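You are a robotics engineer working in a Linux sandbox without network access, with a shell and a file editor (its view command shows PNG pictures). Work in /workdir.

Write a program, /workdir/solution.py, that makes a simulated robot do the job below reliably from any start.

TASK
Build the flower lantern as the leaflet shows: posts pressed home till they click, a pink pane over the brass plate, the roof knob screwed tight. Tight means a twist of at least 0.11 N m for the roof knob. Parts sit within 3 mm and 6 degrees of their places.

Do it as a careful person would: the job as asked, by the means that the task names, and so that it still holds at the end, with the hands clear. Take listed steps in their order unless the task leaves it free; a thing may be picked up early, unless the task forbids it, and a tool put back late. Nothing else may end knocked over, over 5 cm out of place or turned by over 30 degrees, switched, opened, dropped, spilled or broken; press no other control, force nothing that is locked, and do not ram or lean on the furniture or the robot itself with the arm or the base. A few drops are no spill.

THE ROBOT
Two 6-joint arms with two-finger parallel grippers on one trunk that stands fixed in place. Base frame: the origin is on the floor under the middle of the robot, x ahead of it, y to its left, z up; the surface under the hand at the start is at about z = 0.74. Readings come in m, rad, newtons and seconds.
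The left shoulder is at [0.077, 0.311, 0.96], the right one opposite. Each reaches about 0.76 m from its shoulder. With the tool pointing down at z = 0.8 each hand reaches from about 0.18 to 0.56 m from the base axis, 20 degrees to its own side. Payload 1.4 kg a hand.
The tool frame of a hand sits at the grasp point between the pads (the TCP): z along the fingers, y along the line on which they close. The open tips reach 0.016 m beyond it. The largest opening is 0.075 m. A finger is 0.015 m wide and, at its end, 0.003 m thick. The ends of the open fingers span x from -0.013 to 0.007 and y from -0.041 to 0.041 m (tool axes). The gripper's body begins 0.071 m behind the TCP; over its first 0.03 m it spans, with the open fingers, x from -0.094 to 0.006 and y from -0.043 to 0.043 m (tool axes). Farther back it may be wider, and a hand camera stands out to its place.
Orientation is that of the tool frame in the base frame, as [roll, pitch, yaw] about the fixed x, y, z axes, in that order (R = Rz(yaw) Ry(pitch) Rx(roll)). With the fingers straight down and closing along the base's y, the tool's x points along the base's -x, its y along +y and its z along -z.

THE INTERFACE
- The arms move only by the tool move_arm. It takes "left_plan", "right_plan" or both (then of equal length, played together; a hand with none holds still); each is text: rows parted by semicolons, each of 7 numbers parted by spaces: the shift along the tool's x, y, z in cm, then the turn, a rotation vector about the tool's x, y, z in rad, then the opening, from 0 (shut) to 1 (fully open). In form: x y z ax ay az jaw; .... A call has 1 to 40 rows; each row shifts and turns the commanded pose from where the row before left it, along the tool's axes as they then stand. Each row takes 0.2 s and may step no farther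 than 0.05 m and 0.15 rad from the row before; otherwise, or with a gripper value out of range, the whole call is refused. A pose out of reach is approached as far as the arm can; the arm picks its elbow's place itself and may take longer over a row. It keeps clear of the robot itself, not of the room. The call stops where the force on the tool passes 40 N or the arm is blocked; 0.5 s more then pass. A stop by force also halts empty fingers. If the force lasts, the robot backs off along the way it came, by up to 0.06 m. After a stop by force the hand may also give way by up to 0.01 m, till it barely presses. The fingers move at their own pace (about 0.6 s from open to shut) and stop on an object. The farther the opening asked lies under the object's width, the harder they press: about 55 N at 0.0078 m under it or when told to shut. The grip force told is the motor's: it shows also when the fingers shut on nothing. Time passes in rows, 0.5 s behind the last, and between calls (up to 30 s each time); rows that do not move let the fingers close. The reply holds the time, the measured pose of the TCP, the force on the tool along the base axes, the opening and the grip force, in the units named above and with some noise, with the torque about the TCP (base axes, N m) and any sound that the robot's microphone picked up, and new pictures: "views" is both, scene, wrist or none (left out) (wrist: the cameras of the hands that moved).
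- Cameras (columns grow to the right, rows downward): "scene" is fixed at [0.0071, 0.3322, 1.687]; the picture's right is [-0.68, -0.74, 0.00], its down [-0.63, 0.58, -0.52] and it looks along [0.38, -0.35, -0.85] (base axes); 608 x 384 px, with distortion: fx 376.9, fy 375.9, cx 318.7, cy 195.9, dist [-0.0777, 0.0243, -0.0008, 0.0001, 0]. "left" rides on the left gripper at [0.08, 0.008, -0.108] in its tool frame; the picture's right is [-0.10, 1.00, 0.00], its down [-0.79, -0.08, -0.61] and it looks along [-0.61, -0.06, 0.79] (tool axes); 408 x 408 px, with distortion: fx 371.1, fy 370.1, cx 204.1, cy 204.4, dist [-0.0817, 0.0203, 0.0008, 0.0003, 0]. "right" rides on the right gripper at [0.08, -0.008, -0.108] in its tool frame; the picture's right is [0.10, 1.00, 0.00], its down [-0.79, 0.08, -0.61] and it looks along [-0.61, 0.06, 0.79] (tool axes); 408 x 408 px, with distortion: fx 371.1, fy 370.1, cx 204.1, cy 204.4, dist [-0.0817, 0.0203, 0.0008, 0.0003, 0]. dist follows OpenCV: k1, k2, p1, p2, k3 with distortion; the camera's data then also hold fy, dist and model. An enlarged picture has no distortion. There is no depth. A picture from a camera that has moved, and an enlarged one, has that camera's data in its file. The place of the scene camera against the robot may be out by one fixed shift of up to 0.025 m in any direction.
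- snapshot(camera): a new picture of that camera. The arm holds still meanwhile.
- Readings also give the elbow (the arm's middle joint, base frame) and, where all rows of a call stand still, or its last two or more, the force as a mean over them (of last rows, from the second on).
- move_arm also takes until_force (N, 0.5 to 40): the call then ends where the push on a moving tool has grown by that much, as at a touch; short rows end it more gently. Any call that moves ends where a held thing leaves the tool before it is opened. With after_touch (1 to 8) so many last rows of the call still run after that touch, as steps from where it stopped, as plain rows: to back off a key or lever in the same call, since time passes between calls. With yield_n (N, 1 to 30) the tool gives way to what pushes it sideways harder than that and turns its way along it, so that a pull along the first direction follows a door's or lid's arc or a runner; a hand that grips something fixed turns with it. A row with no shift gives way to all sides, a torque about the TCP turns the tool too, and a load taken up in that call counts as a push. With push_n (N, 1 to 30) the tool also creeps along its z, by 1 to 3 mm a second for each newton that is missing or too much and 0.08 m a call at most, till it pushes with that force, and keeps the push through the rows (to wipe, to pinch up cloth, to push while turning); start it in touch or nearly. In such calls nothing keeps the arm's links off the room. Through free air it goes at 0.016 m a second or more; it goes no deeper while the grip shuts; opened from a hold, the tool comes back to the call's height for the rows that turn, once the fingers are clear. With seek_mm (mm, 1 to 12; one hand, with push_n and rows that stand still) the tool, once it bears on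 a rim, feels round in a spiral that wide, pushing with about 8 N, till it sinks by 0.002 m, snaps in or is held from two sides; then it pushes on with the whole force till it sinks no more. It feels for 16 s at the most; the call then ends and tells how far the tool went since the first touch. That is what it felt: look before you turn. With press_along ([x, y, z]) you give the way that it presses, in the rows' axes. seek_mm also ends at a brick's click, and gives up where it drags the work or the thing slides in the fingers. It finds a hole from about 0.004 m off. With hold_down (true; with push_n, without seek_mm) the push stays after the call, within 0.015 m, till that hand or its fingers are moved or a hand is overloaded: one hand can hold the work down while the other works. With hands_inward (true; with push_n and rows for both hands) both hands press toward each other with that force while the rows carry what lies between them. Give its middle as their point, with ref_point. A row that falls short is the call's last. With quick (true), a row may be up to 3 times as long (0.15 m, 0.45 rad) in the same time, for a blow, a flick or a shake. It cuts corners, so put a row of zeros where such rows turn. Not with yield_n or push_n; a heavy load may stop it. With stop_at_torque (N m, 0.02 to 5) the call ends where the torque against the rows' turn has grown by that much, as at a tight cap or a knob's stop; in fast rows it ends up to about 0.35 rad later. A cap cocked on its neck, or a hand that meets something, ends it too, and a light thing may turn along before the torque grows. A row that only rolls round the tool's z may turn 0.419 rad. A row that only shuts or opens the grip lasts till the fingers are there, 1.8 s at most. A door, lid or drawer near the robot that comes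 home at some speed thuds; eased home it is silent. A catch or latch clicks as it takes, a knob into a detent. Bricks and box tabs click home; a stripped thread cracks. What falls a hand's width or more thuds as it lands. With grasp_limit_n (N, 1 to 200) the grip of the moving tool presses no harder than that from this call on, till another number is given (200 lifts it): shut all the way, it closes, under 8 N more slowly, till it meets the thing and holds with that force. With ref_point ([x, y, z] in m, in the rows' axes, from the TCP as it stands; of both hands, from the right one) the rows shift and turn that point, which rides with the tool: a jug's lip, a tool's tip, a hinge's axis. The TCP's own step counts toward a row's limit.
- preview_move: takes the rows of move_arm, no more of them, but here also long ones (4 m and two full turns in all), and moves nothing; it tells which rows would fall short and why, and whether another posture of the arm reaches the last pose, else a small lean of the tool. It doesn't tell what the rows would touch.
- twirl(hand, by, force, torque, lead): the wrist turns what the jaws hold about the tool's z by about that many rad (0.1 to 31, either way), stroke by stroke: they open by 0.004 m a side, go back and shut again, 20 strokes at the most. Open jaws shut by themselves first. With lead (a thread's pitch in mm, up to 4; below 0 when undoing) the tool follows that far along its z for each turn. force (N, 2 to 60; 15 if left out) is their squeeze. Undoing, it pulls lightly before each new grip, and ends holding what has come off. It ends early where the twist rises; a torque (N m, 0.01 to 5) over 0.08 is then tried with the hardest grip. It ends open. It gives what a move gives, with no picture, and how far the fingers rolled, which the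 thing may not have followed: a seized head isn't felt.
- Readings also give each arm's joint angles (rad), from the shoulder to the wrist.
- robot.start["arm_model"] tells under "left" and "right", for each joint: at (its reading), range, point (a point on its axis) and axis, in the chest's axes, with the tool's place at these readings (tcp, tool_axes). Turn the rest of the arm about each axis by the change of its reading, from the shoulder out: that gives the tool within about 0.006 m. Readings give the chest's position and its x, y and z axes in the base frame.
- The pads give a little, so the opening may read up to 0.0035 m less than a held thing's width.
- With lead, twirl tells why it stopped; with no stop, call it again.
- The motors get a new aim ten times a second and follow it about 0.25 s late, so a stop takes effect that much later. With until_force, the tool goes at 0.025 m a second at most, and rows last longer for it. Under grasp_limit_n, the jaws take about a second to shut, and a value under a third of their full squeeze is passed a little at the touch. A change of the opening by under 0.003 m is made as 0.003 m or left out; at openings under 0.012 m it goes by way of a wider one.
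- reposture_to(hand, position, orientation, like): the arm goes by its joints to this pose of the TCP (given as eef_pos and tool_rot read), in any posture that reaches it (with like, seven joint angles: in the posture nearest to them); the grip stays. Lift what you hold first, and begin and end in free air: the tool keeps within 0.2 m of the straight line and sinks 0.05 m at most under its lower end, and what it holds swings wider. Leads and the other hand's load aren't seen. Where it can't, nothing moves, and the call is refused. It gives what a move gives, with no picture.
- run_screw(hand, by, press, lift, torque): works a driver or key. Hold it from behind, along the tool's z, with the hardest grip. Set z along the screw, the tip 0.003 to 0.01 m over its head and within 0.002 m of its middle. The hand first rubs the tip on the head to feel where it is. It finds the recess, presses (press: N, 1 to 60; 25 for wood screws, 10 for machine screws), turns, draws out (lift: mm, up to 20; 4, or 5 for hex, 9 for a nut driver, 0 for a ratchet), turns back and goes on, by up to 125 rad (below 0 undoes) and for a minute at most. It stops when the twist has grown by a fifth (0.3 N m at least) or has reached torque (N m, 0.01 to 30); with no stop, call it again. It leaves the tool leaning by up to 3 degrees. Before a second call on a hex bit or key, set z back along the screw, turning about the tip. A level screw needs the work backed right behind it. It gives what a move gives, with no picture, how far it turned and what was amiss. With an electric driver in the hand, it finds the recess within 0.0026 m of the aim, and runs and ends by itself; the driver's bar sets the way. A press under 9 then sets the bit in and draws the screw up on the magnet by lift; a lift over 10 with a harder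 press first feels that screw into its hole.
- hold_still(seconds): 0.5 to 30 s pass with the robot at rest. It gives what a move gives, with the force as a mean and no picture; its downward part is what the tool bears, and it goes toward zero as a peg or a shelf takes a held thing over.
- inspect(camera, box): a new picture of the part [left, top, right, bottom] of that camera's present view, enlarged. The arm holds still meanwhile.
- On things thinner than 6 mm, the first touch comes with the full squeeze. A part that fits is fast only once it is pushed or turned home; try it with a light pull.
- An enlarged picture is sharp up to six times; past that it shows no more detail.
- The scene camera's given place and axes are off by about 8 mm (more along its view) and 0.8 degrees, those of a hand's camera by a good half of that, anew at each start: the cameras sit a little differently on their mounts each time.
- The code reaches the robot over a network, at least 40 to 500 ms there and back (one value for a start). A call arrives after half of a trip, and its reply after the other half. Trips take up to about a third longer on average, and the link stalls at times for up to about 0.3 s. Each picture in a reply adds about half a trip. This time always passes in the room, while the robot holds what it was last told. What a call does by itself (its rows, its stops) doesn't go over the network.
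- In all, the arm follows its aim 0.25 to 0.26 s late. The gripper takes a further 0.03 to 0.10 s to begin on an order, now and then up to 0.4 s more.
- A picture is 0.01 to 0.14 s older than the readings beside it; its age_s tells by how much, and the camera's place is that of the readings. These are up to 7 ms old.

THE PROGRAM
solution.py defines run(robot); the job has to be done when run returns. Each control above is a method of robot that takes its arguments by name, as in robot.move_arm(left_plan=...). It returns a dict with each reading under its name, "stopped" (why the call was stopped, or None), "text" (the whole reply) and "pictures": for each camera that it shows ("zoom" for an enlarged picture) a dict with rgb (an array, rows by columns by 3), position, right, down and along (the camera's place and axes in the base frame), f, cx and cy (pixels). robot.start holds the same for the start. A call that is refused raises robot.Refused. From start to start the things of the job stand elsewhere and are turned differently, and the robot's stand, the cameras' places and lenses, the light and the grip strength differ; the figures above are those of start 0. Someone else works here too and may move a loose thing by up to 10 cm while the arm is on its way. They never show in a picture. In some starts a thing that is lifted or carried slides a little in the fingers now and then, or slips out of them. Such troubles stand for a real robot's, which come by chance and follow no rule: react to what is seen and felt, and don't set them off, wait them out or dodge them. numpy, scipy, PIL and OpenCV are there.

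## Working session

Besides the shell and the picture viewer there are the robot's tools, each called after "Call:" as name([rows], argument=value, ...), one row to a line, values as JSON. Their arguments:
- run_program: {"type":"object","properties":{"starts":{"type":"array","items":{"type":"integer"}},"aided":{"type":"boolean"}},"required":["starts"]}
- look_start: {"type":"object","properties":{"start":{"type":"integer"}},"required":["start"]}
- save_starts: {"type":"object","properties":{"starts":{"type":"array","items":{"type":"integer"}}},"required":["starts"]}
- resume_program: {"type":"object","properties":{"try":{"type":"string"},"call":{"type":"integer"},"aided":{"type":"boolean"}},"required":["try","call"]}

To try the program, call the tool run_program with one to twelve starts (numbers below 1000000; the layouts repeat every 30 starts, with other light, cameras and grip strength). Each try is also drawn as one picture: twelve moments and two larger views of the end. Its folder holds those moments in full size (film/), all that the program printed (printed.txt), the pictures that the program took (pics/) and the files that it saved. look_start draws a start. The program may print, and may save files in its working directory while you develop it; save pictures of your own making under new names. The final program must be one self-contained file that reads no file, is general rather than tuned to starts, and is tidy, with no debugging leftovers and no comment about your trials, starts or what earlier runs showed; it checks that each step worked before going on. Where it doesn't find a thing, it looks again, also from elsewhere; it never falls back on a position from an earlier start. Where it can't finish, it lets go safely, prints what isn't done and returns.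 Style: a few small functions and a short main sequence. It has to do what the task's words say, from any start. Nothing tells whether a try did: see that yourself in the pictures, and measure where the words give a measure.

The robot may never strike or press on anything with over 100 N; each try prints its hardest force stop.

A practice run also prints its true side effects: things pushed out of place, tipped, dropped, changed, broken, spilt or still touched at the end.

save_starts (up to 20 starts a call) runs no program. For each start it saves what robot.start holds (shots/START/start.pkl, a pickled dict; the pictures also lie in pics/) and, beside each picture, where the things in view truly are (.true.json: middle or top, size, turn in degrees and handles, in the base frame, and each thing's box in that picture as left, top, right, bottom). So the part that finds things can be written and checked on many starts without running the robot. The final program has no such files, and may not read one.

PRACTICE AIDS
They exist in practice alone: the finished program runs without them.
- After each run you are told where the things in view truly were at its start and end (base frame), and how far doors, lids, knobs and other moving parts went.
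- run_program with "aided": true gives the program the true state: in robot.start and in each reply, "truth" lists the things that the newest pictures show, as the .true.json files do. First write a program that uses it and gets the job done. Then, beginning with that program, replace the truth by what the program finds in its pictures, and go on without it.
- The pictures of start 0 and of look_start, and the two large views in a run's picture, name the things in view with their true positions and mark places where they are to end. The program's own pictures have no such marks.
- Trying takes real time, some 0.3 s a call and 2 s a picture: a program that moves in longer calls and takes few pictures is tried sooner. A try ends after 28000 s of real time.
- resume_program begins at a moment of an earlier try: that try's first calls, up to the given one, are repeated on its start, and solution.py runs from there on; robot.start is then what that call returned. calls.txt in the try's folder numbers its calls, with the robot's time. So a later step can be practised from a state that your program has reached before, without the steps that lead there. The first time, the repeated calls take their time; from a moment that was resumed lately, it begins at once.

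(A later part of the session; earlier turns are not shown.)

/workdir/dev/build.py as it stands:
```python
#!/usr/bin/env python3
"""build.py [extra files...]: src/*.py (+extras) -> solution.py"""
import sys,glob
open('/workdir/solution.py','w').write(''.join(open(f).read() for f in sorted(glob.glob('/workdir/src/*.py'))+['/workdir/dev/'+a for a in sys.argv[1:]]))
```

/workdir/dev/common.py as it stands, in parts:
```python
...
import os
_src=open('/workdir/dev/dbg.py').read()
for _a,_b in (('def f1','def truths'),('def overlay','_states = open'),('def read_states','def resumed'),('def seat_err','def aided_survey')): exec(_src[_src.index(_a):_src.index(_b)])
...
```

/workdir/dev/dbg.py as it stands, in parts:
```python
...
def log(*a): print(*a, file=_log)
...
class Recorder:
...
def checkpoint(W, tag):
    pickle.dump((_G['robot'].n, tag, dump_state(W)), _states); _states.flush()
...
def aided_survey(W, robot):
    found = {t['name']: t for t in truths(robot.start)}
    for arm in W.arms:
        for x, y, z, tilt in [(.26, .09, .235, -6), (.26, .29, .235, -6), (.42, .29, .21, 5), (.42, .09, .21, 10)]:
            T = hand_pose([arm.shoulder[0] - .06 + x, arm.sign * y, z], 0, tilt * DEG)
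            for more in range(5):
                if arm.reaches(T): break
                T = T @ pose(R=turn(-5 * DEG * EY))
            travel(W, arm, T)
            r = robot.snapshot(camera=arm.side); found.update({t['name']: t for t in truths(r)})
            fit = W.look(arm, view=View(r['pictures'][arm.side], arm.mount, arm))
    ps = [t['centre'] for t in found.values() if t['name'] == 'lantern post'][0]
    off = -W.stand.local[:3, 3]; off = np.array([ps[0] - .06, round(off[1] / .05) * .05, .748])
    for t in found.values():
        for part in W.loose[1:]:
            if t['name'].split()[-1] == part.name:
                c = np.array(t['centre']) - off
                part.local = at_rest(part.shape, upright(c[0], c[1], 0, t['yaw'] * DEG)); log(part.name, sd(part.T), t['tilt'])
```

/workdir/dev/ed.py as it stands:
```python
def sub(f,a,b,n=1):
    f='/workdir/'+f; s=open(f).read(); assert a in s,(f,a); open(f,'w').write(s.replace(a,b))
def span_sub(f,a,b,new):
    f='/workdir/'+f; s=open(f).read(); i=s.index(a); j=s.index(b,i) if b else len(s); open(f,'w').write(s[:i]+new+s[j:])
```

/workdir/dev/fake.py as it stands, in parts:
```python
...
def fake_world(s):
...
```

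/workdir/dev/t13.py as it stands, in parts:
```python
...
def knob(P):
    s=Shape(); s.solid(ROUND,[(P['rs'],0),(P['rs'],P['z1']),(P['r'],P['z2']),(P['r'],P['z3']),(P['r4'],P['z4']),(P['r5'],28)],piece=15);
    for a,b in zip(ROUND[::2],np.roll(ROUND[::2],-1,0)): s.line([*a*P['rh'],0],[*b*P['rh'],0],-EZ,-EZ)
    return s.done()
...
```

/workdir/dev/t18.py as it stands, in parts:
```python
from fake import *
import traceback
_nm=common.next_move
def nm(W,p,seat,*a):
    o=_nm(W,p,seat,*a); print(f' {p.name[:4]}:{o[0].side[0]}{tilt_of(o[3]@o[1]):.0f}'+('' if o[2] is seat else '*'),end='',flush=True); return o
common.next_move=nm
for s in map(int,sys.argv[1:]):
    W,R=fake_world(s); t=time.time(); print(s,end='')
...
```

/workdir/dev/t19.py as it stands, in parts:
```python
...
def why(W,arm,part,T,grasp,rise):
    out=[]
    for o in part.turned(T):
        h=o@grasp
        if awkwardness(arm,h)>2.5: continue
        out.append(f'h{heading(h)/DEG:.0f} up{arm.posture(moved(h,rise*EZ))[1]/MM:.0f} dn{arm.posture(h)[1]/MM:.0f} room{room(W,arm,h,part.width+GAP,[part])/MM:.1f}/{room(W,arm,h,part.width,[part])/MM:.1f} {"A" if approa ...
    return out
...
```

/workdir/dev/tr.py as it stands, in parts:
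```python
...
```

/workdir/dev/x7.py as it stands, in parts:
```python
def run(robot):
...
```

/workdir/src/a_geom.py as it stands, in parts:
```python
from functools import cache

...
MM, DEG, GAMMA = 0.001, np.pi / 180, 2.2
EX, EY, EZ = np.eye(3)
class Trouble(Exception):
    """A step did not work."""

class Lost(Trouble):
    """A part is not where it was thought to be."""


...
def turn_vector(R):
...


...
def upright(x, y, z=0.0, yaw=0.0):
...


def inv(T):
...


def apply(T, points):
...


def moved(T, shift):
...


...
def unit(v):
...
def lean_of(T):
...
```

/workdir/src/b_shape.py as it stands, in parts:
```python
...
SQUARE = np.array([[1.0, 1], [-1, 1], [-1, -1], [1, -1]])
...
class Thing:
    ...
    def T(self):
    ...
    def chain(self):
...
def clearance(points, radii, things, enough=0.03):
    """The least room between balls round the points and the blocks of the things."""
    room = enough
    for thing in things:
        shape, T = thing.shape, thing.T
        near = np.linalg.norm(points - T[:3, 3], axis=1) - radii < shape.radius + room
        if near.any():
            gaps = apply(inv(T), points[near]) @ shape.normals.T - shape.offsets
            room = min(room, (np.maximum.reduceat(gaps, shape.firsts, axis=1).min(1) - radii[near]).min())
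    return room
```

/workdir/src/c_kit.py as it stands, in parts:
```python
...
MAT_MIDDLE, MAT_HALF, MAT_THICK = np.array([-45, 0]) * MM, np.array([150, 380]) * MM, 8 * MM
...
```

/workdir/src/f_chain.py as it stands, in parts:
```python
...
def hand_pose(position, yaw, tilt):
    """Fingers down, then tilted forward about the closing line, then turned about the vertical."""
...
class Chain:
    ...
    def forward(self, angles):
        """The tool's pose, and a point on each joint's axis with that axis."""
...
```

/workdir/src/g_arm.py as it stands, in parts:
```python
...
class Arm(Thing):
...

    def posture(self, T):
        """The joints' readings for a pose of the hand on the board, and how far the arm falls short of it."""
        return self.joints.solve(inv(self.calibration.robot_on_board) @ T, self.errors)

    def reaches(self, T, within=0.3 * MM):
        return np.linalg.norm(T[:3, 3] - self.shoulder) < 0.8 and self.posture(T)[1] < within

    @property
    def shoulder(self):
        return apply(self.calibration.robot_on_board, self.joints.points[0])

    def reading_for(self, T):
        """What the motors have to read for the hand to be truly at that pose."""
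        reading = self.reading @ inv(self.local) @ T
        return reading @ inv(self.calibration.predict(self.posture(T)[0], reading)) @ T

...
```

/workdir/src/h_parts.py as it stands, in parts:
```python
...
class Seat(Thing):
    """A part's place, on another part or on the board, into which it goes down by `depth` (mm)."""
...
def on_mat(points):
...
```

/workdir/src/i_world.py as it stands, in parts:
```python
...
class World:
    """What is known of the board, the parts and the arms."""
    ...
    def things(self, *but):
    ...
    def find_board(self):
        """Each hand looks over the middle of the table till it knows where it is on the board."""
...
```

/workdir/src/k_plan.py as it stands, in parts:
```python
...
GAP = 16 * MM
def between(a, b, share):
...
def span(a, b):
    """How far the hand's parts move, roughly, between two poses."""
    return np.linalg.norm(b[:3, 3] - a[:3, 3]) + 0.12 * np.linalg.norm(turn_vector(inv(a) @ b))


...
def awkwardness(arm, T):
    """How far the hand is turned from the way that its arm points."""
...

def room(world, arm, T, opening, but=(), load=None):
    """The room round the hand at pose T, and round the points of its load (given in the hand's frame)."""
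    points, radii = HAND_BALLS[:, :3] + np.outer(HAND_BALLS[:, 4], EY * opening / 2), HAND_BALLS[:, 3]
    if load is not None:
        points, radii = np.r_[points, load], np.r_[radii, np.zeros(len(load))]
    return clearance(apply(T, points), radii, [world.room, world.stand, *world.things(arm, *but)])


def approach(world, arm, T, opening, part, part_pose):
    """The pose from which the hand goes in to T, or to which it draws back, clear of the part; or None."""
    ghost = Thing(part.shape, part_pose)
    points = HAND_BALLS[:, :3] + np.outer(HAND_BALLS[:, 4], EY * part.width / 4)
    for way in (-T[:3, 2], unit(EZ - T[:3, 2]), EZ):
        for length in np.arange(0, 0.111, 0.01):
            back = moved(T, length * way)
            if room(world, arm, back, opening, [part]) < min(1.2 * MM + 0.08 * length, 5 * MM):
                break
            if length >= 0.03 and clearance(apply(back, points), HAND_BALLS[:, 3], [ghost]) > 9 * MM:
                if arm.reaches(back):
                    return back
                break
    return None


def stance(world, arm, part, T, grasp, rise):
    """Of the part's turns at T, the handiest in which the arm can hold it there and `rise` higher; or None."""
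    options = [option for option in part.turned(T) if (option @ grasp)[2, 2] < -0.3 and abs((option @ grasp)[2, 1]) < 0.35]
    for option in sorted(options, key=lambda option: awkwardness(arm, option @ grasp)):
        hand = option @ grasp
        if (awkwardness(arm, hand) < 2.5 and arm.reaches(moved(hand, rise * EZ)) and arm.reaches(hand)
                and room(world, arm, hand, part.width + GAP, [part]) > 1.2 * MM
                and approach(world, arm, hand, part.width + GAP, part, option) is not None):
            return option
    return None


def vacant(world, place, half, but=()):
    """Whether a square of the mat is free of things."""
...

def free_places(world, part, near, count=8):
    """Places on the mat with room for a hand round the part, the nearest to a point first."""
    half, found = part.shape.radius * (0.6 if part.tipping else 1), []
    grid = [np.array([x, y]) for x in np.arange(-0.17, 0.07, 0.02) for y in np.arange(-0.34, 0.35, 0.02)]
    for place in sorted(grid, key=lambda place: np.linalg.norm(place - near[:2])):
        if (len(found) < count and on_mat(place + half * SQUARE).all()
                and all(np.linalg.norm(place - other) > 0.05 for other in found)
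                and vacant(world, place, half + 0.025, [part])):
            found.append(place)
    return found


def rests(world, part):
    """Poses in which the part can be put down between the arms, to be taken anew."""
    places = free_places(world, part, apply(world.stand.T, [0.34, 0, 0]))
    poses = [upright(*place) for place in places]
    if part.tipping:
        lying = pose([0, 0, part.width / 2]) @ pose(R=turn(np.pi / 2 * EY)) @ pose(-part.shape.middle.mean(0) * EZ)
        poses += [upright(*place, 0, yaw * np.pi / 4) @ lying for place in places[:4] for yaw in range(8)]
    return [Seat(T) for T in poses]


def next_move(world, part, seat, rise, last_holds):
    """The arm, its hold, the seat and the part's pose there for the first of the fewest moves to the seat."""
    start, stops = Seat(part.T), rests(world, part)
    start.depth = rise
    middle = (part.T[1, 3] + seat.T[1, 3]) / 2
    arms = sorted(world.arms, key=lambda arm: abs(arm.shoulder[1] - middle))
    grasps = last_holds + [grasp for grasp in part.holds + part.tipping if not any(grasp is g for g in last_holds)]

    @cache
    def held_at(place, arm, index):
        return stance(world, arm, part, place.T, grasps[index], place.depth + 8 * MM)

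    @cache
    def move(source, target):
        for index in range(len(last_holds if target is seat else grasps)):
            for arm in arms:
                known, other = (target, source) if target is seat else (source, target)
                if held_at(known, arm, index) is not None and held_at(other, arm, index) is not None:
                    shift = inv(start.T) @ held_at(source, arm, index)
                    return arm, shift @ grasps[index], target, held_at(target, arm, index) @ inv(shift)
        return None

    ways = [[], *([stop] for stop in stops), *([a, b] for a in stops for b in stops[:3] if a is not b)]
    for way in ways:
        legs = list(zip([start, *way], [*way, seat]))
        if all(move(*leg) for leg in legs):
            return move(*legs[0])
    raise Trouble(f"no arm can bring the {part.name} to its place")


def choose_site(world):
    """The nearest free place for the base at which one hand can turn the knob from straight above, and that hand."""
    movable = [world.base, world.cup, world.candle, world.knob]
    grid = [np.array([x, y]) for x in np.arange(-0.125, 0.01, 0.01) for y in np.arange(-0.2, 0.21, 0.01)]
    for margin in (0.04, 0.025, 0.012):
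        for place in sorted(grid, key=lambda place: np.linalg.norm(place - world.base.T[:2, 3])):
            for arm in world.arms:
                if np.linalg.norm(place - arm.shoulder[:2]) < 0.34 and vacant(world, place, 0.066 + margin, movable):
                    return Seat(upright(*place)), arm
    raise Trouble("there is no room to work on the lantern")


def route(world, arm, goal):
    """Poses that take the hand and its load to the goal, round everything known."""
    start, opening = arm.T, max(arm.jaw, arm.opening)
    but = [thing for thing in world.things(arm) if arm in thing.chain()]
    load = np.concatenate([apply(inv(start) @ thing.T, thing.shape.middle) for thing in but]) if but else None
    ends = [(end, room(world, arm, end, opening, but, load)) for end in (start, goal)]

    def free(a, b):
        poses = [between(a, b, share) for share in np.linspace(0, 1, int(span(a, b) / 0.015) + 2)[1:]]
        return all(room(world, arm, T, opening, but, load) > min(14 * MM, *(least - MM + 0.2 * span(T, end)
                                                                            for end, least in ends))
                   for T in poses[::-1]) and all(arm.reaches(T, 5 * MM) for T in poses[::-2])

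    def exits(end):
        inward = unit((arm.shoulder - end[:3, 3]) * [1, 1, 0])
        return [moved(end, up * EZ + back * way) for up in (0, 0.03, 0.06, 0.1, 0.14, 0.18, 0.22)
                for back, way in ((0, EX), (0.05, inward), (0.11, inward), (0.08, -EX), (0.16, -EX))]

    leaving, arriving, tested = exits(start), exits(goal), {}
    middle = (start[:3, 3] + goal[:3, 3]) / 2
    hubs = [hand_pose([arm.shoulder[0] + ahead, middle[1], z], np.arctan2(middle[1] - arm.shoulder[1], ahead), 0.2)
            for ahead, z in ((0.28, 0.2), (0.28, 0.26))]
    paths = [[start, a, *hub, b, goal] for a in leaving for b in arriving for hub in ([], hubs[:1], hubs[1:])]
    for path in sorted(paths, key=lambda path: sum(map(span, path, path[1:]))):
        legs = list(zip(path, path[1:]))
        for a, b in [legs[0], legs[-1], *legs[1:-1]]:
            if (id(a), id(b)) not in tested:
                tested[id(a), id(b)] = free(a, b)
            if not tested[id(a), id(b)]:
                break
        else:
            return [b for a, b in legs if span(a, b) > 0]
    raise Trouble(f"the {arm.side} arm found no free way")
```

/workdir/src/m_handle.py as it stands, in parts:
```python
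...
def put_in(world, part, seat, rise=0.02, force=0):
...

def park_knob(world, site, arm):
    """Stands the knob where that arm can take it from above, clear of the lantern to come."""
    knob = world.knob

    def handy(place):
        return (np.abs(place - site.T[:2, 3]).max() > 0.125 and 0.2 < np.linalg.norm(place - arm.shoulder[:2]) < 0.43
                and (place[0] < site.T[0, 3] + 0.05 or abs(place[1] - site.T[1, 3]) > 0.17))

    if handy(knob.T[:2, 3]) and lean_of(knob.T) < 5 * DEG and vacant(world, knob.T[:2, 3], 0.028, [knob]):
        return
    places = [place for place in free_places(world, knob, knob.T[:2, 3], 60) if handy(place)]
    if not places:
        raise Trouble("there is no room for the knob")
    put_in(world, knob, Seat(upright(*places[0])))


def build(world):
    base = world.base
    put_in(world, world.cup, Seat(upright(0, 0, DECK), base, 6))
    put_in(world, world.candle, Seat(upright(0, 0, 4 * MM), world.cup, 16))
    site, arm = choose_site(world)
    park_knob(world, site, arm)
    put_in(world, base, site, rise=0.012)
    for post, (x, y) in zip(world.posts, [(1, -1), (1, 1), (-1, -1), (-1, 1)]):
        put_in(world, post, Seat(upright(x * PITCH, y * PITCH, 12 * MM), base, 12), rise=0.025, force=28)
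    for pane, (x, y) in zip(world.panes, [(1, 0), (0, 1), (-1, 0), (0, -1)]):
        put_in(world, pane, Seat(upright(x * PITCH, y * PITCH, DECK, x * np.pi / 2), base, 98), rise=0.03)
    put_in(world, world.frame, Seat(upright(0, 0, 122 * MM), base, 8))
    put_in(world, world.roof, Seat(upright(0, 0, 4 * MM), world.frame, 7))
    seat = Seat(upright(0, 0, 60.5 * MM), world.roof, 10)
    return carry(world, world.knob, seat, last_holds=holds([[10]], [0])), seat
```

```bash
cd /workdir/dev; python3 - <<'E'
from ed import *
sub('src/k_plan.py','''    return clearance(apply(T, points), radii, [world.room, world.stand, *world.things(arm, *but)])
''','''    return clearance(apply(T, points), radii, [world.room, world.stand, *world.things(*world.arms, *but)])


def within_reach(world, arm, T, slack=0.3 * MM):
    """Whether the arm gets its hand to that pose with its forearm clear of things."""
    if np.linalg.norm(T[:3, 3] - arm.shoulder) > 0.8:
        return False
    angles, short = arm.posture(T)
    elbow, wrist = apply(arm.calibration.robot_on_board, arm.joints.forward(angles)[1][2:4])
    return short < slack and clearance(np.linspace(elbow, wrist, 8), np.full(8, 0.05), world.things(*world.arms, arm.held)) > 0
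''')
sub('src/k_plan.py','def room(world, arm, T,','def room(world, T,')
sub('src/k_plan.py','room(world, arm, ','room(world, ')
sub('src/k_plan.py','arm.reaches(back)','within_reach(world, arm, back)')
sub('src/k_plan.py','''        if (awkwardness(arm, hand) < 2.5 and arm.reaches(moved(hand, rise * EZ)) and arm.reaches(hand)
                and room(world, hand, part.width + GAP, [part]) > 1.2 * MM
''','''        if (awkwardness(arm, hand) < 2.5
                and all(room(world, hand, part.width + gap, [part]) > 1.2 * MM for gap in (GAP, 0))
                and within_reach(world, arm, moved(hand, rise * EZ)) and within_reach(world, arm, hand)
''')
sub('src/k_plan.py','arm.reaches(T, 5 * MM)','within_reach(world, arm, T, 5 * MM)')
span_sub('src/g_arm.py','    def reaches(','    @property','')
sub('dev/dbg.py','arm.reaches(T)','within_reach(W, arm, T)')
sub('dev/t19.py','room(W,arm,','room(W,')
span_sub('src/m_handle.py','def park_knob','def build','''def make_room(world, site):
    """Takes the knob out of the way if it lies where the lantern is to be built."""
    def clear(place):
        return np.abs(place - site.T[:2, 3]).max() > 0.11

    if not clear(world.knob.T[:2, 3]):
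        places = [place for place in free_places(world, world.knob, world.knob.T[:2, 3], 60) if clear(place)]
        put_in(world, world.knob, Seat(upright(*places[0])))


''')
sub('src/m_handle.py','park_knob(world, site, arm)','make_room(world, site)')
E
cat > all.sh <<'E'
export OMP_NUM_THREADS=1; (timeout 570 python3 $1 $(seq 0 2 28) > /tmp/a.txt 2>&1 &  timeout 570 python3 $1 $(seq 1 2 29) > /tmp/b.txt 2>&1; wait); cat /tmp/a.txt /tmp/b.txt | sed 's/post://g; s/pane://g'
E
sh all.sh t18.py
```

```text
0 cup:r20 cand:r10 base:r10 r40 l20 l30 l10 r10 r10 r10 r10 fram:l20 roof:r10 knob:r30* knob:r-0 | -125.0,-60.0 208 1145 0.000 51s
2 cup:l10 cand:l10 knob:l10 base:l10 l10 l10 l10 l10 l40 l50 r30 r30 fram:l10 roof:r30 knob:l40* !! the left arm found no free way | -125.0,60.0 207 1066 0.005 52s
4 cup:l-0 cand:l-0 base:r20 l40 l20 l30 l10 r10 r10 r10 r10 fram:l20 roof:r10 !! the right arm found no free way | -125.0,-160.0 188 1148 0.000 87s
6 cup:r10 cand:l10 base:l10 l10 l10 l10 l10 r30 r50 r10 r10 fram:l10 roof:r20 knob:l-0 | -95.0,70.0 199 1080 0.002 42s
8 cup:r10 cand:l40 base:r10 l40 l20 l30 l10 r10 r10 r10 r10 fram:l20 roof:r10 knob:r-0 | -125.0,-110.0 200 1143 0.000 50s
10 cup:r10 cand:l20 base:r10 r30 l10 l20 l10 r10 r10 r10 r10 fram:l10 roof:r10 !! the right arm found no free way | -95.0,-20.0 187 1045 0.000 45s
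12 cup:r10 cand:r10 base:r10 r40 l20 l30 l10 r10 r10 r10 r10 fram:l20 roof:r10 knob:l30* knob:r0 | -125.0,-60.0 210 1158 0.000 46s
14 cup:l10 cand:l20 base:r10 l20 l10 l10 l10 r10 r10 r10 r10 fram:l10 roof:r10 knob:r-0 | -125.0,-80.0 199 1144 0.000 45s
16 cup:r10 cand:l30 knob:r-0 base:r10 l40 l20 l30 l10 r10 r10 r10 r10 fram:l20 roof:r10 knob:r-10* !! the right arm found no free way | -125.0,-110.0 204 1159 0.000 53s
18 cup:r40 cand:r10 base:r10 r20 r30 r40 l20 r10 r10 r10 r20 fram:r10 roof:r10 knob:r30* knob:r-0 | -105.0,-20.0 206 1085 0.000 52s
20 cup:l10 cand:l10 knob:l10 base:l10 l10 l10 l10 l10 r40 !! no arm can bring the pane to its place | -125.0,110.0 118 578 0.000 21s
22 cup:r10 cand:r20 base:r10 r40 l20 l30 l10 r101 cup:r50 cand:r10 knob:r10 base:r10 r40 l20 l30 l10 r10 r10 r10 r10 fram:r10 roof:r10 knob:l40* knob:r0 | -125.0,-60.0 218 1176 0.000 58s
3 cup:r10 cand:r-0 knob:r10 base:r10 l40 l20 l30 l10 r10 r10 r10 r10 fram:l20 roof:r10 knob:r40* knob:r-0 | -125.0,-110.0 218 1242 0.000 57s
5 cup:l20 cand:r10 base:r10 l40 l20 l30 l10 r10 r10 r10 r10 fram:l20 roof:r10 knob:r20* knob:r0 | -125.0,-110.0 209 1156 0.000 58s
7 cup:r10 cand:r10 base:r10 l20 l10 l10 l10 r10 r10 r10 r10 fram:l10 roof:r10 knob:r-0 | -115.0,-50.0 198 1098 0.000 43s
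9 cup:r10 cand:l-0 base:r10 l20 l10 l10 l10 r10 r10 r10 r10 fram:l10 roof:r10 !! no arm can bring the knob to its place | -115.0,-50.0 194 1117 0.000 49s
11 cup:l10 cand:l10 knob:r10 base:l10 l10 l10 l10 l10 r20 r40 r10 r10 fram:l10 roof:r20 knob:r30* knob:l0 | -115.0,50.0 220 1183 0.000 75s
13 cup:r10 cand:r10 base:r10 r40 l20 l30 l10 r10 r10 r10 r10 fram:l20 roof:r10 knob:r-10* knob:r-0 | -125.0,-60.0 208 1152 0.000 50s
15 cup:l-0 cand:l-0 base:l20 l20 l10 l10 l10 r40 !! no arm can bring the pane to its place | -125.0,160.0 108 589 0.000 21s
17 cup:l10 cand:r10 knob:r10 base:r10 l20 l10 l10 l10 r10 r10 r10 r10 fram:l10 roof:r10 knob:l40* knob:r0 | -115.0,-50.0 221 1248 0.000 49s
19 cup:r10 cand:l-50* cand:r10 knob:r10 base:r10 r40 l20 l30 l10 r10 r10 r10 r10 fram:l20 roof:r10 knob:l30* knob:r-0 | -125.0,-60.0 232 1284 0.000 52s
21 cup:r10 cand:r10 knob:r10 base:r10 r40 l20 l30 l10 r10 r10 r10 r10 fram:l20 roof:r10 knob:l30* knob:r0 | -125.0,-60.0 220 1192 0.000 47s
23 cup:r-0 cand:l30
```

```bash
cd /workdir/dev; python3 - <<'E'
from ed import *
sub('src/a_geom.py','class Lost(','''class NoWay(Trouble):
    """No arm can make a move."""


class Lost(''')
sub('src/k_plan.py','raise Trouble(f"no arm can','raise NoWay(f"no arm can')
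sub('src/k_plan.py','raise Trouble(f"the {arm.side} arm found','raise NoWay(f"the {arm.side} arm found')
sub('src/k_plan.py','''    half, found = part.shape.radius * (0.6 if part.tipping else 1), []
''','''    half, found = np.abs(part.shape.middle[:, :2]).max(), []
''')
sub('src/k_plan.py','half + 0.025, [part]','max(half, 0.025) + 0.022, [part]')
span_sub('src/k_plan.py','def choose_site','def route','''def choose_site(world):
    """A place for the base that both arms reach, and at which the right hand can turn the knob from straight above."""
    x, shoulder = MAT_MIDDLE[0] - MAT_HALF[0] + 0.07, world.arms[1].shoulder
    first = shoulder[1] + np.sqrt(max(0.35 ** 2 - (x - shoulder[0]) ** 2, 0.1 ** 2))
    places = [(x, y) for y in np.arange(first, min(first - MM, shoulder[1] + 0.14), -0.01)]
    movable = [world.base, world.cup, world.candle, world.knob]
    free = [place for half in (0.11, 0.095, 0.08) for place in places if vacant(world, place, half, movable)]
    return Seat(upright(*(free + places)[0]))


''')
span_sub('src/m_handle.py','def make_room','def build','''def set_aside(world, part, suits):
    """Stands the part on the nearest free place that suits."""
    for place in [place for place in free_places(world, part, part.T[:2, 3], 60) if suits(place)][:3]:
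        with suppress(NoWay):
            return put_in(world, part, Seat(upright(*place)))


def lay_knob_ready(world, site):
    """Stands the knob where the right hand can take it from above, clear of the lantern, if it can be got at yet."""
    knob, shoulder = world.knob, world.arms[1].shoulder[:2]

    def handy(place):
        beside = place - site.T[:2, 3]
        return 0.2 < np.linalg.norm(place - shoulder) < 0.43 and beside[1] < -0.13

    if not (handy(knob.T[:2, 3]) and lean_of(knob.T) < 5 * DEG and vacant(world, knob.T[:2, 3], 0.028, [knob])):
        set_aside(world, knob, handy)


def make_room(world, site):
    for part in (world.roof, world.frame):
        if not vacant(world, site.T[:2, 3], 0.078, world.things(part)):
            set_aside(world, part, lambda place: np.abs(place - site.T[:2, 3]).max() > 0.17)
    lay_knob_ready(world, site)


''')
sub('src/m_handle.py','site, arm = choose_site','site = choose_site')
sub('src/m_handle.py','''rise=0.012)
''','''rise=0.012)
    lay_knob_ready(world, site)
''')
sub('src/m_handle.py','''    put_in(world, world.frame''','''    lay_knob_ready(world, site)
    put_in(world, world.frame''')
sub('src/a_geom.py','from functools','from contextlib import suppress\nfrom functools')
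E
cat > t20.py <<'E'
from fake import *
import cProfile,pstats
W,R=fake_world(4); cProfile.run('build(W)','/tmp/p'); pstats.Stats('/tmp/p').sort_stats('cumtime').print_stats(22)
E
python3 t20.py 2>&1 | tail -32 | cut -c1-130
```

```text
Thu Dec 31 05:07:17 2026    /tmp/p

         69815719 function calls (69736870 primitive calls) in 100.327 seconds

   Ordered by: cumulative time
   List reduced from 272 to 22 due to restriction <22>

   ncalls  tottime  percall  cumtime  percall filename:lineno(function)
        1    0.000    0.000  100.401  100.401 {built-in method builtins.exec}
        1    0.000    0.000  100.401  100.401 <string>:1(<module>)
        1    0.000    0.000  100.401  100.401 /workdir/src/m_handle.py:158(build)
       15    0.001    0.000   99.359    6.624 /workdir/src/m_handle.py:100(carry)
       14    0.000    0.000   96.281    6.877 /workdir/src/m_handle.py:128(put_in)
       30    0.009    0.000   94.218    3.141 /workdir/src/m_handle.py:5(travel)
       35    0.068    0.002   93.822    2.681 /workdir/src/k_plan.py:142(route)
   525527    3.007    0.000   53.584    0.000 /workdir/src/k_plan.py:12(span)
    77616    0.120    0.000   47.094    0.001 {built-in method builtins.sorted}
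   128625    0.126    0.000   46.915    0.000 /workdir/src/k_plan.py:165(<lambda>)
   128625    0.269    0.000   46.789    0.000 {built-in method builtins.sum}
     1278    0.047    0.000   46.637    0.036 /workdir/src/k_plan.py:149(free)
4655/4211    0.016    0.000   46.575    0.011 {built-in method builtins.all}
       15    0.000    0.000   44.555    2.970 /workdir/dev/fake.py:42(pick)
       15    0.001    0.000   44.555    2.970 /workdir/src/m_handle.py:15(pick)
   557886   10.639    0.000   43.172    0.000 /workdir/src/a_geom.py:34(turn_vector)
    27514    0.130    0.000   35.675    0.001 /workdir/src/k_plan.py:151(<genexpr>)
    27806    0.491    0.000   30.217    0.001 /workdir/src/k_plan.py:27(room)
    32385    8.172    0.000   29.874    0.001 /workdir/src/b_shape.py:101(clearance)
  3560632   14.098    0.000   14.098    0.000 {method 'reduce' of 'numpy.ufunc' objects}
```

```bash
cd /workdir/dev; python3 - <<'E'
from ed import *
sub('src/k_plan.py','''    return np.linalg.norm(b[:3, 3] - a[:3, 3]) + 0.12 * np.linalg.norm(turn_vector(inv(a) @ b))''','''    return math.dist(a[:3, 3], b[:3, 3]) + 0.12 * math.acos(max(-1, min(1, (np.vdot(a[:3, :3], b[:3, :3]) - 1) / 2)))''')
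sub('src/k_plan.py','if span(a, b) > 0]','if span(a, b) > 0.1 * MM]')
sub('src/a_geom.py','from contextlib','import math\nfrom contextlib')
sub('src/b_shape.py','''        near = np.linalg.norm(points - T[:3, 3], axis=1) - radii < shape.radius + room
        if near.any():
''','''        if math.dist(middle, T[:3, 3]) < extent + shape.radius + room:
''')
sub('src/b_shape.py','''points[near]) @''','''points) @''')
sub('src/b_shape.py','''.min(1) - radii[near]).min())''','''.min(1) - radii).min())''')
sub('src/b_shape.py','''    room = enough
''','''    room, middle = enough, points.mean(0)
    extent = (np.linalg.norm(points - middle, axis=1) + radii).max()
''')
E
sed -i 's/570/575/g' all.sh; sh all.sh t18.py
```

```text
0 cup:r20 cand:r10 base:r10 r40 l20 l20 l10 r10 r10 r10 r10 knob:r30 fram:l20 roof:r10 knob:r-0 | -125.0,-34.3 208 1128 0.000 28s
2 cup:l10 cand:l10 base:l-0 !! the left arm found no free way | 0.0,-0.0 31 136 0.000 8s
4 cup:l-0 cand:l-0 knob:r10 base:r20 l40 l20 l20 l10 r10 r10 r10 r10 fram:l20 roof:r10 knob:r-0 | -125.0,-134.3 211 1266 0.000 59s
6 cup:r10 cand:l10 knob:r20 base:r10 l20 l10 l10 l10 r10 r10 r10 r10 fram:l10 roof:r10 knob:r30* !! the right arm found no free way | -125.0,-113.9 209 1168 0.000 23s
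8 cup:r10 cand:l40 knob:r10 base:r10 l40 l20 l20 l10 r10 r10 r10 r10 fram:l20 roof:r10 knob:r30* !! the right arm found no free way | -125.0,-84.3 209 1184 0.000 21s
10 cup:r10 cand:l20 base:r10 l20 l10 l10 l10 r10 r10 r10 r10 fram:l10 roof:r10 !! no arm can bring the knob to its place | -125.0,36.1 194 1120 0.000 27s
12 cup:r10 cand:r10 knob:r10 base:r10 r40 l20 l20 l10 r10 r10 r10 r10 fram:l20 roof:r10 knob:r-0 | -125.0,-34.3 208 1114 0.000 17s
14 cup:l10 cand:l20 knob:r10 base:r10 l20 l10 l10 l10 r10 r10 r10 r10 fram:l10 roof:r10 knob:r0 | -125.0,-63.9 209 1177 0.000 15s
16 cup:r10 cand:l30 knob:r-0 base:r10 l40 l20 l20 l10 r10 r10 r10 r10 fram:l20 roof:r10 knob:r30* !! the right arm found no free way | -125.0,-84.3 209 1194 0.000 24s
18 cup:r40 cand:r10 base:r10 r20 r30 l20 l20 r10 r10 r10 r20 fram:r10 roof:r10 knob:r-0 | -125.0,65.7 196 1039 0.000 18s
20 cup:l10 cand:l10 roof:l30 knob:r10 base:l-0 l40 l20 l20 l10 r10 r10 r10 r10 fram:l20 roof:l30 knob:r-0 | -125.0,-184.3 219 1228 0.000 19s
22 cup:r10 cand:r20 knob:r30 base:r10 r40 l20 l20 l10 r10 r10 r10 r10 fram:l20 roof:r10 knob:r30* !! the right arm found no free way | -125.0,-34.3 207 1126 0.000 22s
24 cup:r10 cand:r10 base:r10 r40 l20 l20 l10 r10 r10 r10 r10 fram:l20 roof:r10 knob:r30* !! the right arm found no free way | -125.0,-34.3 197 1054 0.000 19s
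26 cup:r-0 cand:l-0 roof:r30 knob:r10 base:r20 l40 l20 l20 l10 r10 r10 r10 r10 fram:l20 roof:l30 knob:r-0 | -125.0,-134.3 220 1282 0.000 21s
28 cup:l10 cand:l10 base:l10 l20 l10 l10 l10 r10 r10 r10 r10 fram:l10 roof:r10 !! no arm can bring the knob to its place | -125.0,-163.9 191 1054 0.000 15s
1 cup:r50 cand:r10 knob:r10 base:r10 r40 l20 l20 l10 r10 r10 r10 r10 fram:r10 roof:r10 knob:r0 | -125.0,-34.3 206 1123 0.000 21s
3 cup:r10 cand:r-0 knob:r10 base:r10 l40 l20 l20 l10 r10 r10 r10 r10 fram:l20 roof:r10 knob:r30* !! the right arm found no free way | -125.0,-84.3 207 1172 0.000 34s
5 cup:l20 cand:r10 base:r10 l40 l20 l20 l10 r10 r10 r10 r10 fram:l20 roof:r10 knob:r30* !! the right arm found no free way | -125.0,-84.3 193 1074 0.000 19s
7 cup:r10 cand:r10 knob:r10 base:r10 l20 l10 l10 l10 r10 r10 r10 r10 fram:l10 roof:r10 knob:r30* !! the right arm found no free way | -125.0,-13.9 207 1149 0.000 24s
9 cup:r10 cand:l-0 knob:r10 base:r10 l20 l10 l10 l10 r10 r10 r10 r10 fram:l10 roof:r10 knob:r0 | -125.0,-13.9 210 1206 0.000 17s
11 cup:l10 cand:l10 base:r10 !! the right arm found no free way | -0.0,0.0 32 158 0.000 4s
13 cup:r10 cand:r10 knob:r10 base:r10 r40 l20 l20 l10 r10 r10 r10 r10 fram:l20 roof:r10 knob:r30* !! the right arm found no free way | -125.0,-34.3 207 1120 0.000 20s
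15 cup:l-0 cand:l-0 knob:r10 base:r20 l40 l20 l20 l10 r10 r10 r10 r10 fram:l20 roof:r10 !! the right arm found no free way | -125.0,-134.3 196 1152 0.000 17s
17 cup:l10 cand:r10 knob:r10 base:r10 l20 l10 l10 l10 r10 r10 r10 r10 fram:l10 roof:r10 knob:r30* !! the right arm found no free way | -125.0,-13.9 208 1176 0.000 22s
19 cup:r10 cand:l-50* cand:r10 knob:r10 base:r10 r40 l20 l20 l10 r10 r10 r10 r10 fram:l20 roof:r10 knob:r30* !! the right arm found no free way | -125.0,-34.3 219 1232 0.000 21s
21 cup:r10 cand:r10 knob:r10 base:r10 r40 l20 l20 l10 r10 r10 r10 r10 fram:l20 roof:r10 knob:r0 | -125.0,-34.3 208 1114 0.000 19s
23 cup:r-0 cand:l30 base:r10 r40 l20 l20 l10 r10 r10 r10 r10 fram:l20 roof:r10 knob:r-0 | -125.0,-34.3 200 1132 0.000 19s
25 cup:r10 cand:r10 knob:r10 base:r10 r20 r30 l20 l20 r10 r10 r10 r20 fram:r10 roof:r10 knob:r30* !! the right arm found no free way | -125.0,65.7 205 1076 0.000 21s
27 cup:r30 cand:r0 knob:r10 base:r10 l20 l10 l10 l10 r10 r10 r10 r10 fram:l10 roof:r10 knob:r-0 | -125.0,36.1 208 1228 0.000 18s
29 cup:r10 cand:r10 knob:r30 base:r10 r40 l20 l20 l10 r10 r10 r10 r10 fram:l20 roof:r10 knob:r0 | -125.0,-34.3 208 1134 0.000 16s
```

```bash
cd /workdir/dev; python3 - <<'E'
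from ed import *
span_sub('src/k_plan.py','def route',None,'''def route(world, arm, goal):
    """Poses that take the hand and its load to the goal, round everything known."""
    start, opening = arm.T, max(arm.jaw, arm.opening)
    but = [thing for thing in world.things(arm) if arm in thing.chain()]
    load = np.concatenate([apply(inv(start) @ thing.T, thing.shape.middle) for thing in but]) if but else None
    ends = [(end, room(world, end, opening, but, load)) for end in (start, goal)]

    def exits(end):
        inward = unit((arm.shoulder - end[:3, 3]) * [1, 1, 0])
        sideways = [0 * EX, 0.05 * inward, 0.11 * inward, -0.08 * EX, -0.16 * EX, 0.07 * EY, -0.07 * EY]
        return [moved(end, up * EZ + shift) for up in (0, 0.03, 0.06, 0.1, 0.14, 0.18, 0.22) for shift in sideways]

    leaving, arriving, middle = exits(start), exits(goal), (start[1, 3] + goal[1, 3]) / 2
    hubs = [hand_pose([arm.shoulder[0] + ahead, middle, z], np.arctan2(middle - arm.shoulder[1], ahead), 0.2)
            for ahead, z in ((0.28, 0.2), (0.28, 0.26))]
    paths = sorted(([start, a, *hub, b, goal] for a in leaving for b in arriving for hub in ([], hubs[:1], hubs[1:])),
                   key=lambda path: sum(map(span, path, path[1:])))

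    def free(a, b, margin):
        poses = [between(a, b, share) for share in np.linspace(0, 1, int(span(a, b) / 0.015) + 2)[:0:-1]]
        needed = (min(margin, *(least - MM + 14 * margin * span(T, end) for end, least in ends)) for T in poses)
        return (all(room(world, T, opening, but, load) > need for T, need in zip(poses, needed))
                and all(within_reach(world, arm, T, 5 * MM) for T in poses[::2]))

    for margin in (14 * MM, 8 * MM, 4 * MM):
        tested = {}
        for path in paths:
            legs = list(zip(path, path[1:]))
            for a, b in [legs[0], legs[-1], *legs[1:-1]]:
                if (id(a), id(b)) not in tested:
                    tested[id(a), id(b)] = free(a, b, margin)
                if not tested[id(a), id(b)]:
                    break
            else:
                return [b for a, b in legs if span(a, b) > 0.1 * MM]
    raise NoWay(f"the {arm.side} arm found no free way")
''')
sub('src/k_plan.py','def free_places(world, part, near, count=8):','def free_places(world, part, near, apart):')
sub('src/k_plan.py','''(len(found) < count and on_mat(place + half * SQUARE).all()
                and all(np.linalg.norm(place - other) > 0.05 for other in found)''','''(on_mat(place + half * SQUARE).all() and all(math.dist(place, other) > apart for other in found)''')
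sub('src/k_plan.py','''    places = free_places(world, part, apply(world.stand.T, [0.34, 0, 0]))
''','''    places = free_places(world, part, apply(world.stand.T, [0.34, 0, 0]), 0.05)
    places = sorted(places, key=lambda place: math.dist(place, world.base.T[:2, 3]) < 0.18)[:16]
''')
span_sub('src/m_handle.py','def set_aside','def build','''def set_aside(world, part, near, suits):
    """Stands the part on a free place that suits, if an arm can get at it."""
    for place in [place for place in free_places(world, part, near, 0.015) if suits(place)][:9:2]:
        with suppress(NoWay):
            return put_in(world, part, Seat(upright(*place)))


def lay_knob_ready(world, site):
    """Stands the knob where the lantern will neither be in its way nor hide it."""
    def suits(place):
        return abs(place[1] - site.T[1, 3]) > 0.115 and place[0] < -0.04

    if not (suits(world.knob.T[:2, 3]) and lean_of(world.knob.T) < 20 * DEG):
        set_aside(world, world.knob, site.T[:2, 3] - [0, 0.2], suits)


def make_room(world, site):
    for part in (world.roof, world.frame):
        if not vacant(world, site.T[:2, 3], 0.078, world.things(part)):
            set_aside(world, part, part.T[:2, 3], lambda place: np.abs(place - site.T[:2, 3]).max() > 0.17)
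    lay_knob_ready(world, site)


''')
E
sh all.sh t18.py | sed 's/ r10 r10 r10 r10 / ... /; s/cup:[a-z0-9-]* //; s/ 0.000//'
```

```text
0 cand:r10 base:r10 r40 l20 l20 l10 ... knob:r30 fram:l20 roof:r10 knob:r0 | -125.0,-34.3 208 1119 40s
2 cand:l10 base:l-0 !! the left arm found no free way | 0.0,-0.0 31 137 21s
4 cand:l-0 base:r20 l40 l20 l20 l10 ... fram:l20 roof:r10 knob:l30* knob:r-0 | -125.0,-134.3 213 1296 83s
6 cand:l10 knob:r10 base:r10 l20 l10 l10 l10 ... fram:l10 roof:r10 knob:r0 | -125.0,-113.9 210 1207 18s
8 cand:l40 base:r10 l40 l20 l20 l10 ... fram:l20 roof:r10 knob:r0 | -125.0,-84.3 200 1146 20s
10 cand:l20 base:r10 l20 l10 l10 l10 ... fram:l10 roof:r10 !! no arm can bring the knob to its place | -125.0,36.1 194 1125 36s
12 cand:r10 base:r10 r40 l20 l20 l10 ... fram:l20 roof:r10 knob:l40* knob:r0 | -125.0,-34.3 210 1159 25s
14 cand:l20 knob:r20 base:r10 l20 l10 l10 l10 ... fram:l10 roof:r10 knob:r0 | -125.0,-63.9 209 1190 22s
16 cand:l30 knob:r-0 base:r10 l40 l20 l20 l10 ... fram:l20 roof:r10 knob:r30* knob:r0 | -125.0,-84.3 220 1274 32s
18 cand:r10 base:r10 r20 r30 l20 l20 r10 r10 r10 r20 fram:r10 roof:r10 knob:r-0 | -125.0,65.7 196 1034 17s
20 cand:l10 roof:l30 base:l-0 l40 l20 l20 l10 ... fram:l20 roof:l30 knob:r0 | -125.0,-184.3 207 1186 21s
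22 cand:r20 knob:r30 base:r10 r40 l20 l20 l10 ... fram:l20 roof:r10 knob:r-0 | -125.0,-34.3 208 1126 19s
24 cand:r10 base:r10 r40 l20 l20 l10 ... fram:l20 roof:r10 knob:r30* knob:r0 | -125.0,-34.3 208 1132 24s
26 cand:l-0 roof:r30 base:r20 l40 l20 l20 l10 ... fram:l20 roof:l30 knob:r0 | -125.0,-134.3 210 1259 19s
28 cand:l10 knob:r10 base:l10 l20 l10 l10 l10 ... fram:l10 roof:r10 knob:l40* knob:r-0 | -125.0,-163.9 221 1280 18s
1 cand:r10 knob:r10 base:r10 r40 l20 l20 l10 ... fram:r10 roof:r10 knob:r40* knob:r-0 | -125.0,-34.3 216 1156 30s
3 cand:r-0 knob:r10 base:r10 l40 l20 l20 l10 ... fram:l20 roof:r10 knob:r30* knob:r0 | -125.0,-84.3 218 1259 56s
5 cand:r10 base:r10 l40 l20 l20 l10 ... knob:r20 fram:l20 roof:r10 knob:r30* knob:r0 | -125.0,-84.3 219 1227 49s
7 cand:r10 base:r10 l20 l10 l10 l10 ... fram:l10 roof:r10 knob:r0 | -125.0,-13.9 198 1107 21s
9 cand:l-0 knob:r10 base:r10 l20 l10 l10 l10 ... fram:l10 roof:r10 knob:r0 | -125.0,-13.9 210 1197 18s
11 cand:l10 knob:r10 base:r10 l20 l10 l10 l10 ... fram:l10 roof:r10 knob:r40* knob:r-0 | -125.0,-113.9 219 1261 25s
13 cand:r10 knob:r10 base:r10 r40 l20 l20 l10 ... fram:l20 roof:r10 knob:r0 | -125.0,-34.3 208 1126 18s
15 cand:l-0 knob:r10 base:r20 l40 l20 l20 l10 ... fram:l20 roof:r10 knob:r-0 | -125.0,-134.3 209 1231 24s
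17 cand:r10 knob:r10 base:r10 l20 l10 l10 l10 ... fram:l10 roof:r10 knob:r0 | -125.0,-13.9 209 1190 20s
19 cand:l-50* cand:r10 knob:r10 base:r10 r40 l20 l20 l10 ... fram:l20 roof:r10 knob:r-0 | -125.0,-34.3 220 1238 23s
21 cand:r10 knob:r10 base:r10 r40 l20 l20 l10 ... fram:l20 roof:r10 knob:r0 | -125.0,-34.3 208 1111 17s
23 cand:l30 base:r10 r40 l20 l20 l10 ... fram:l20 roof:r10 knob:r0 | -125.0,-34.3 200 1126 19s
25 cand:r10 knob:r10 base:r10 r20 r30 l20 l20 r10 r10 r10 r20 fram:r10 roof:r10 knob:r-0 | -125.0,65.7 206 1072 18s
27 cand:r0 knob:r10 base:r10 l20 l10 l10 l10 ... fram:l10 roof:r10 knob:r40* knob:r0 | -125.0,36.1 218 1303 26s
29 cand:r10 knob:r30 base:r10 r40 l20 l20 l10 ... fram:l20 roof:r10 knob:r0 | -125.0,-34.3 208 1128 17s
```

```bash
cd /workdir/dev; cat > x7.py <<'E'
def run(robot):
    robot = Recorder(robot)
    W = World(robot); W.find_board(); aided_survey(W, robot)
    try:
        build(W); checkpoint(W, 'end'); log('END', robot.n)
    except Exception as e: log(traceback.format_exc())
E
./build.py dbg.py tr.py x7.py
```

```text
(no output)
```

Call:
run_program(starts=[23], aided=true)

```text
start 23: the program ran to its end; ended at 307 s after 295 calls; force stops 0; side effects: lantern cup is still touched; picture: runs/019_start23/film.png
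truly, at the start (base frame, m): candle cup middle [0.399, 0.12, 0.758], turned -45.0 degrees; battery candle middle [0.464, 0.259, 0.778], turned -24.0 degrees; flower pane middle [0.536, -0.252, 0.797], turned 0.0 degrees; flower pane middle [0.536, -0.312, 0.797], turned 0.0 degrees; flower pane middle [0.536, -0.432, 0.797], turned 0.0 degrees; flower pane middle [0.536, -0.372, 0.797], turned 0.0 degrees; top frame middle [0.327, 0.248, 0.753], turned 6.0 degrees; lantern roof middle [0.327, -0.411, 0.783], turned -171.0 degrees; lantern post middle [0.553, 0.23, 0.807], turned -90.0 degrees; lantern post middle [0.553, 0.17, 0.807], turned -90.0 degrees; lantern post middle [0.553, 0.11, 0.807], turned -90.0 degrees; lantern post middle [0.553, 0.05, 0.807], turned -90.0 degrees; roof knob middle [0.312, -0.294, 0.762], turned 111.0 degrees; lantern base middle [0.493, -0.1, 0.763], turned -90.0 degrees; work board middle [0.448, -0.1, 0.753], turned -90.0 degrees
truly, at the end (base frame, m): candle cup middle [0.503, -0.097, 0.786], turned -58.0 degrees; flower pane middle [0.537, -0.252, 0.797], turned 0.0 degrees; flower pane middle [0.537, -0.312, 0.797], turned 0.0 degrees; flower pane middle [0.537, -0.432, 0.797], turned 0.0 degrees; flower pane middle [0.537, -0.372, 0.797], turned 0.0 degrees; lantern roof middle [0.328, -0.411, 0.783], turned -171.0 degrees; lantern post middle [0.554, 0.23, 0.807], turned -90.0 degrees; lantern post middle [0.554, 0.17, 0.807], turned -90.0 degrees; lantern post middle [0.554, 0.11, 0.807], turned -90.0 degrees; lantern post middle [0.554, 0.05, 0.807], turned -90.0 degrees; roof knob middle [0.313, -0.294, 0.762], turned 111.0 degrees; lantern base middle [0.498, -0.1, 0.763], turned -90.0 degrees; work board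 middle [0.449, -0.1, 0.753], turned -90.0 degrees; lantern leaflet middle [0.766, -0.167, 0.873], turned -86.0 degrees
```

```bash
cd /workdir/runs; sed -n '/== cup/,$p' 019*/log.txt | grep -v ' watch ' | cut -c1-200
```

```text
== cup c 28 t 55.9
  chose right  tilt 20.0 -0.0,-3.1,25.4 headings 45.0,30.0
  n0029 pick r board 162/163  3.4,-1.5,2.3,0.3,0.7,-0.1 | cup 31/63 0.1,-0.1,0.2,0.2,0.1,0.0
  n0033 pick r board 122/122  0.6,-1.3,0.2,0.1,0.2,0.0 | cup 21/52 1.8,0.2,0.1,0.3,0.0,0.0
  picked 0.0428 -0.3,0.1,-0.9,0.3,0.1,-0.2
  aligned 0.1,0.6,9.0,0.0,-0.3,-0.0 -4.7,-2.6,-0.9
  aligned 0.3,0.6,8.6,0.3,-0.1,0.0 5.6,1.5,1.7
  aligned 0.3,-0.2,8.1,1.1,-0.3,-0.0 2.8,1.0,2.0
  aligned -0.8,0.5,8.5,0.3,-0.3,0.0 -5.4,-2.2,3.5
  aligned 0.7,-0.1,8.3,0.1,0.2,-0.0 6.2,2.3,2.0
  aligned 0.6,-0.2,8.3,-0.1,-0.0,0.0 -7.7,-3.6,1.3
  aligned -0.9,-1.2,7.9,-0.5,-0.0,-0.0 -8.0,-2.9,1.7
  aligned -0.9,-1.5,8.1,-0.3,0.3,-0.0 -10.6,-1.9,3.2
  aligned -0.8,-1.0,8.5,-0.4,0.0,0.0 -12.5,-1.7,8.9
  aligned -0.9,-0.3,8.6,0.2,-0.1,-0.0 -11.2,-2.3,10.7
Traceback (most recent call last):
  File "solution.py", line 1445, in run
    build(W); checkpoint(W, 'end'); log('END', robot.n)
    ~~~~~^^^
  File "solution.py", line 1315, in build
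    put_in(world, world.cup, Seat(upright(0, 0, DECK), base, 6))
    ~~~~~~^^^^^^^^^^^^^^^^^^^^^^^^^^^^^^^^^^^^^^^^^^^^^^^^^^^^^^
  File "solution.py", line 1411, in wrapper
    out = fn(*a, **k)
  File "solution.py", line 1287, in put_in
    set_down(world, carry(world, part, seat, rise), seat, force)
    ~~~~~~~~^^^^^^^^^^^^^^^^^^^^^^^^^^^^^^^^^^^^^^^^^^^^^^^^^^^^
  File "solution.py", line 1275, in set_down
    enter(world, arm, seat)
    ~~~~~^^^^^^^^^^^^^^^^^^
  File "solution.py", line 1411, in wrapper
    out = fn(*a, **k)
  File "solution.py", line 1232, in enter
    raise Trouble(f"the {arm.held.name} did not go into its place")
<run_path>.Trouble: the cup did not go into its place
```

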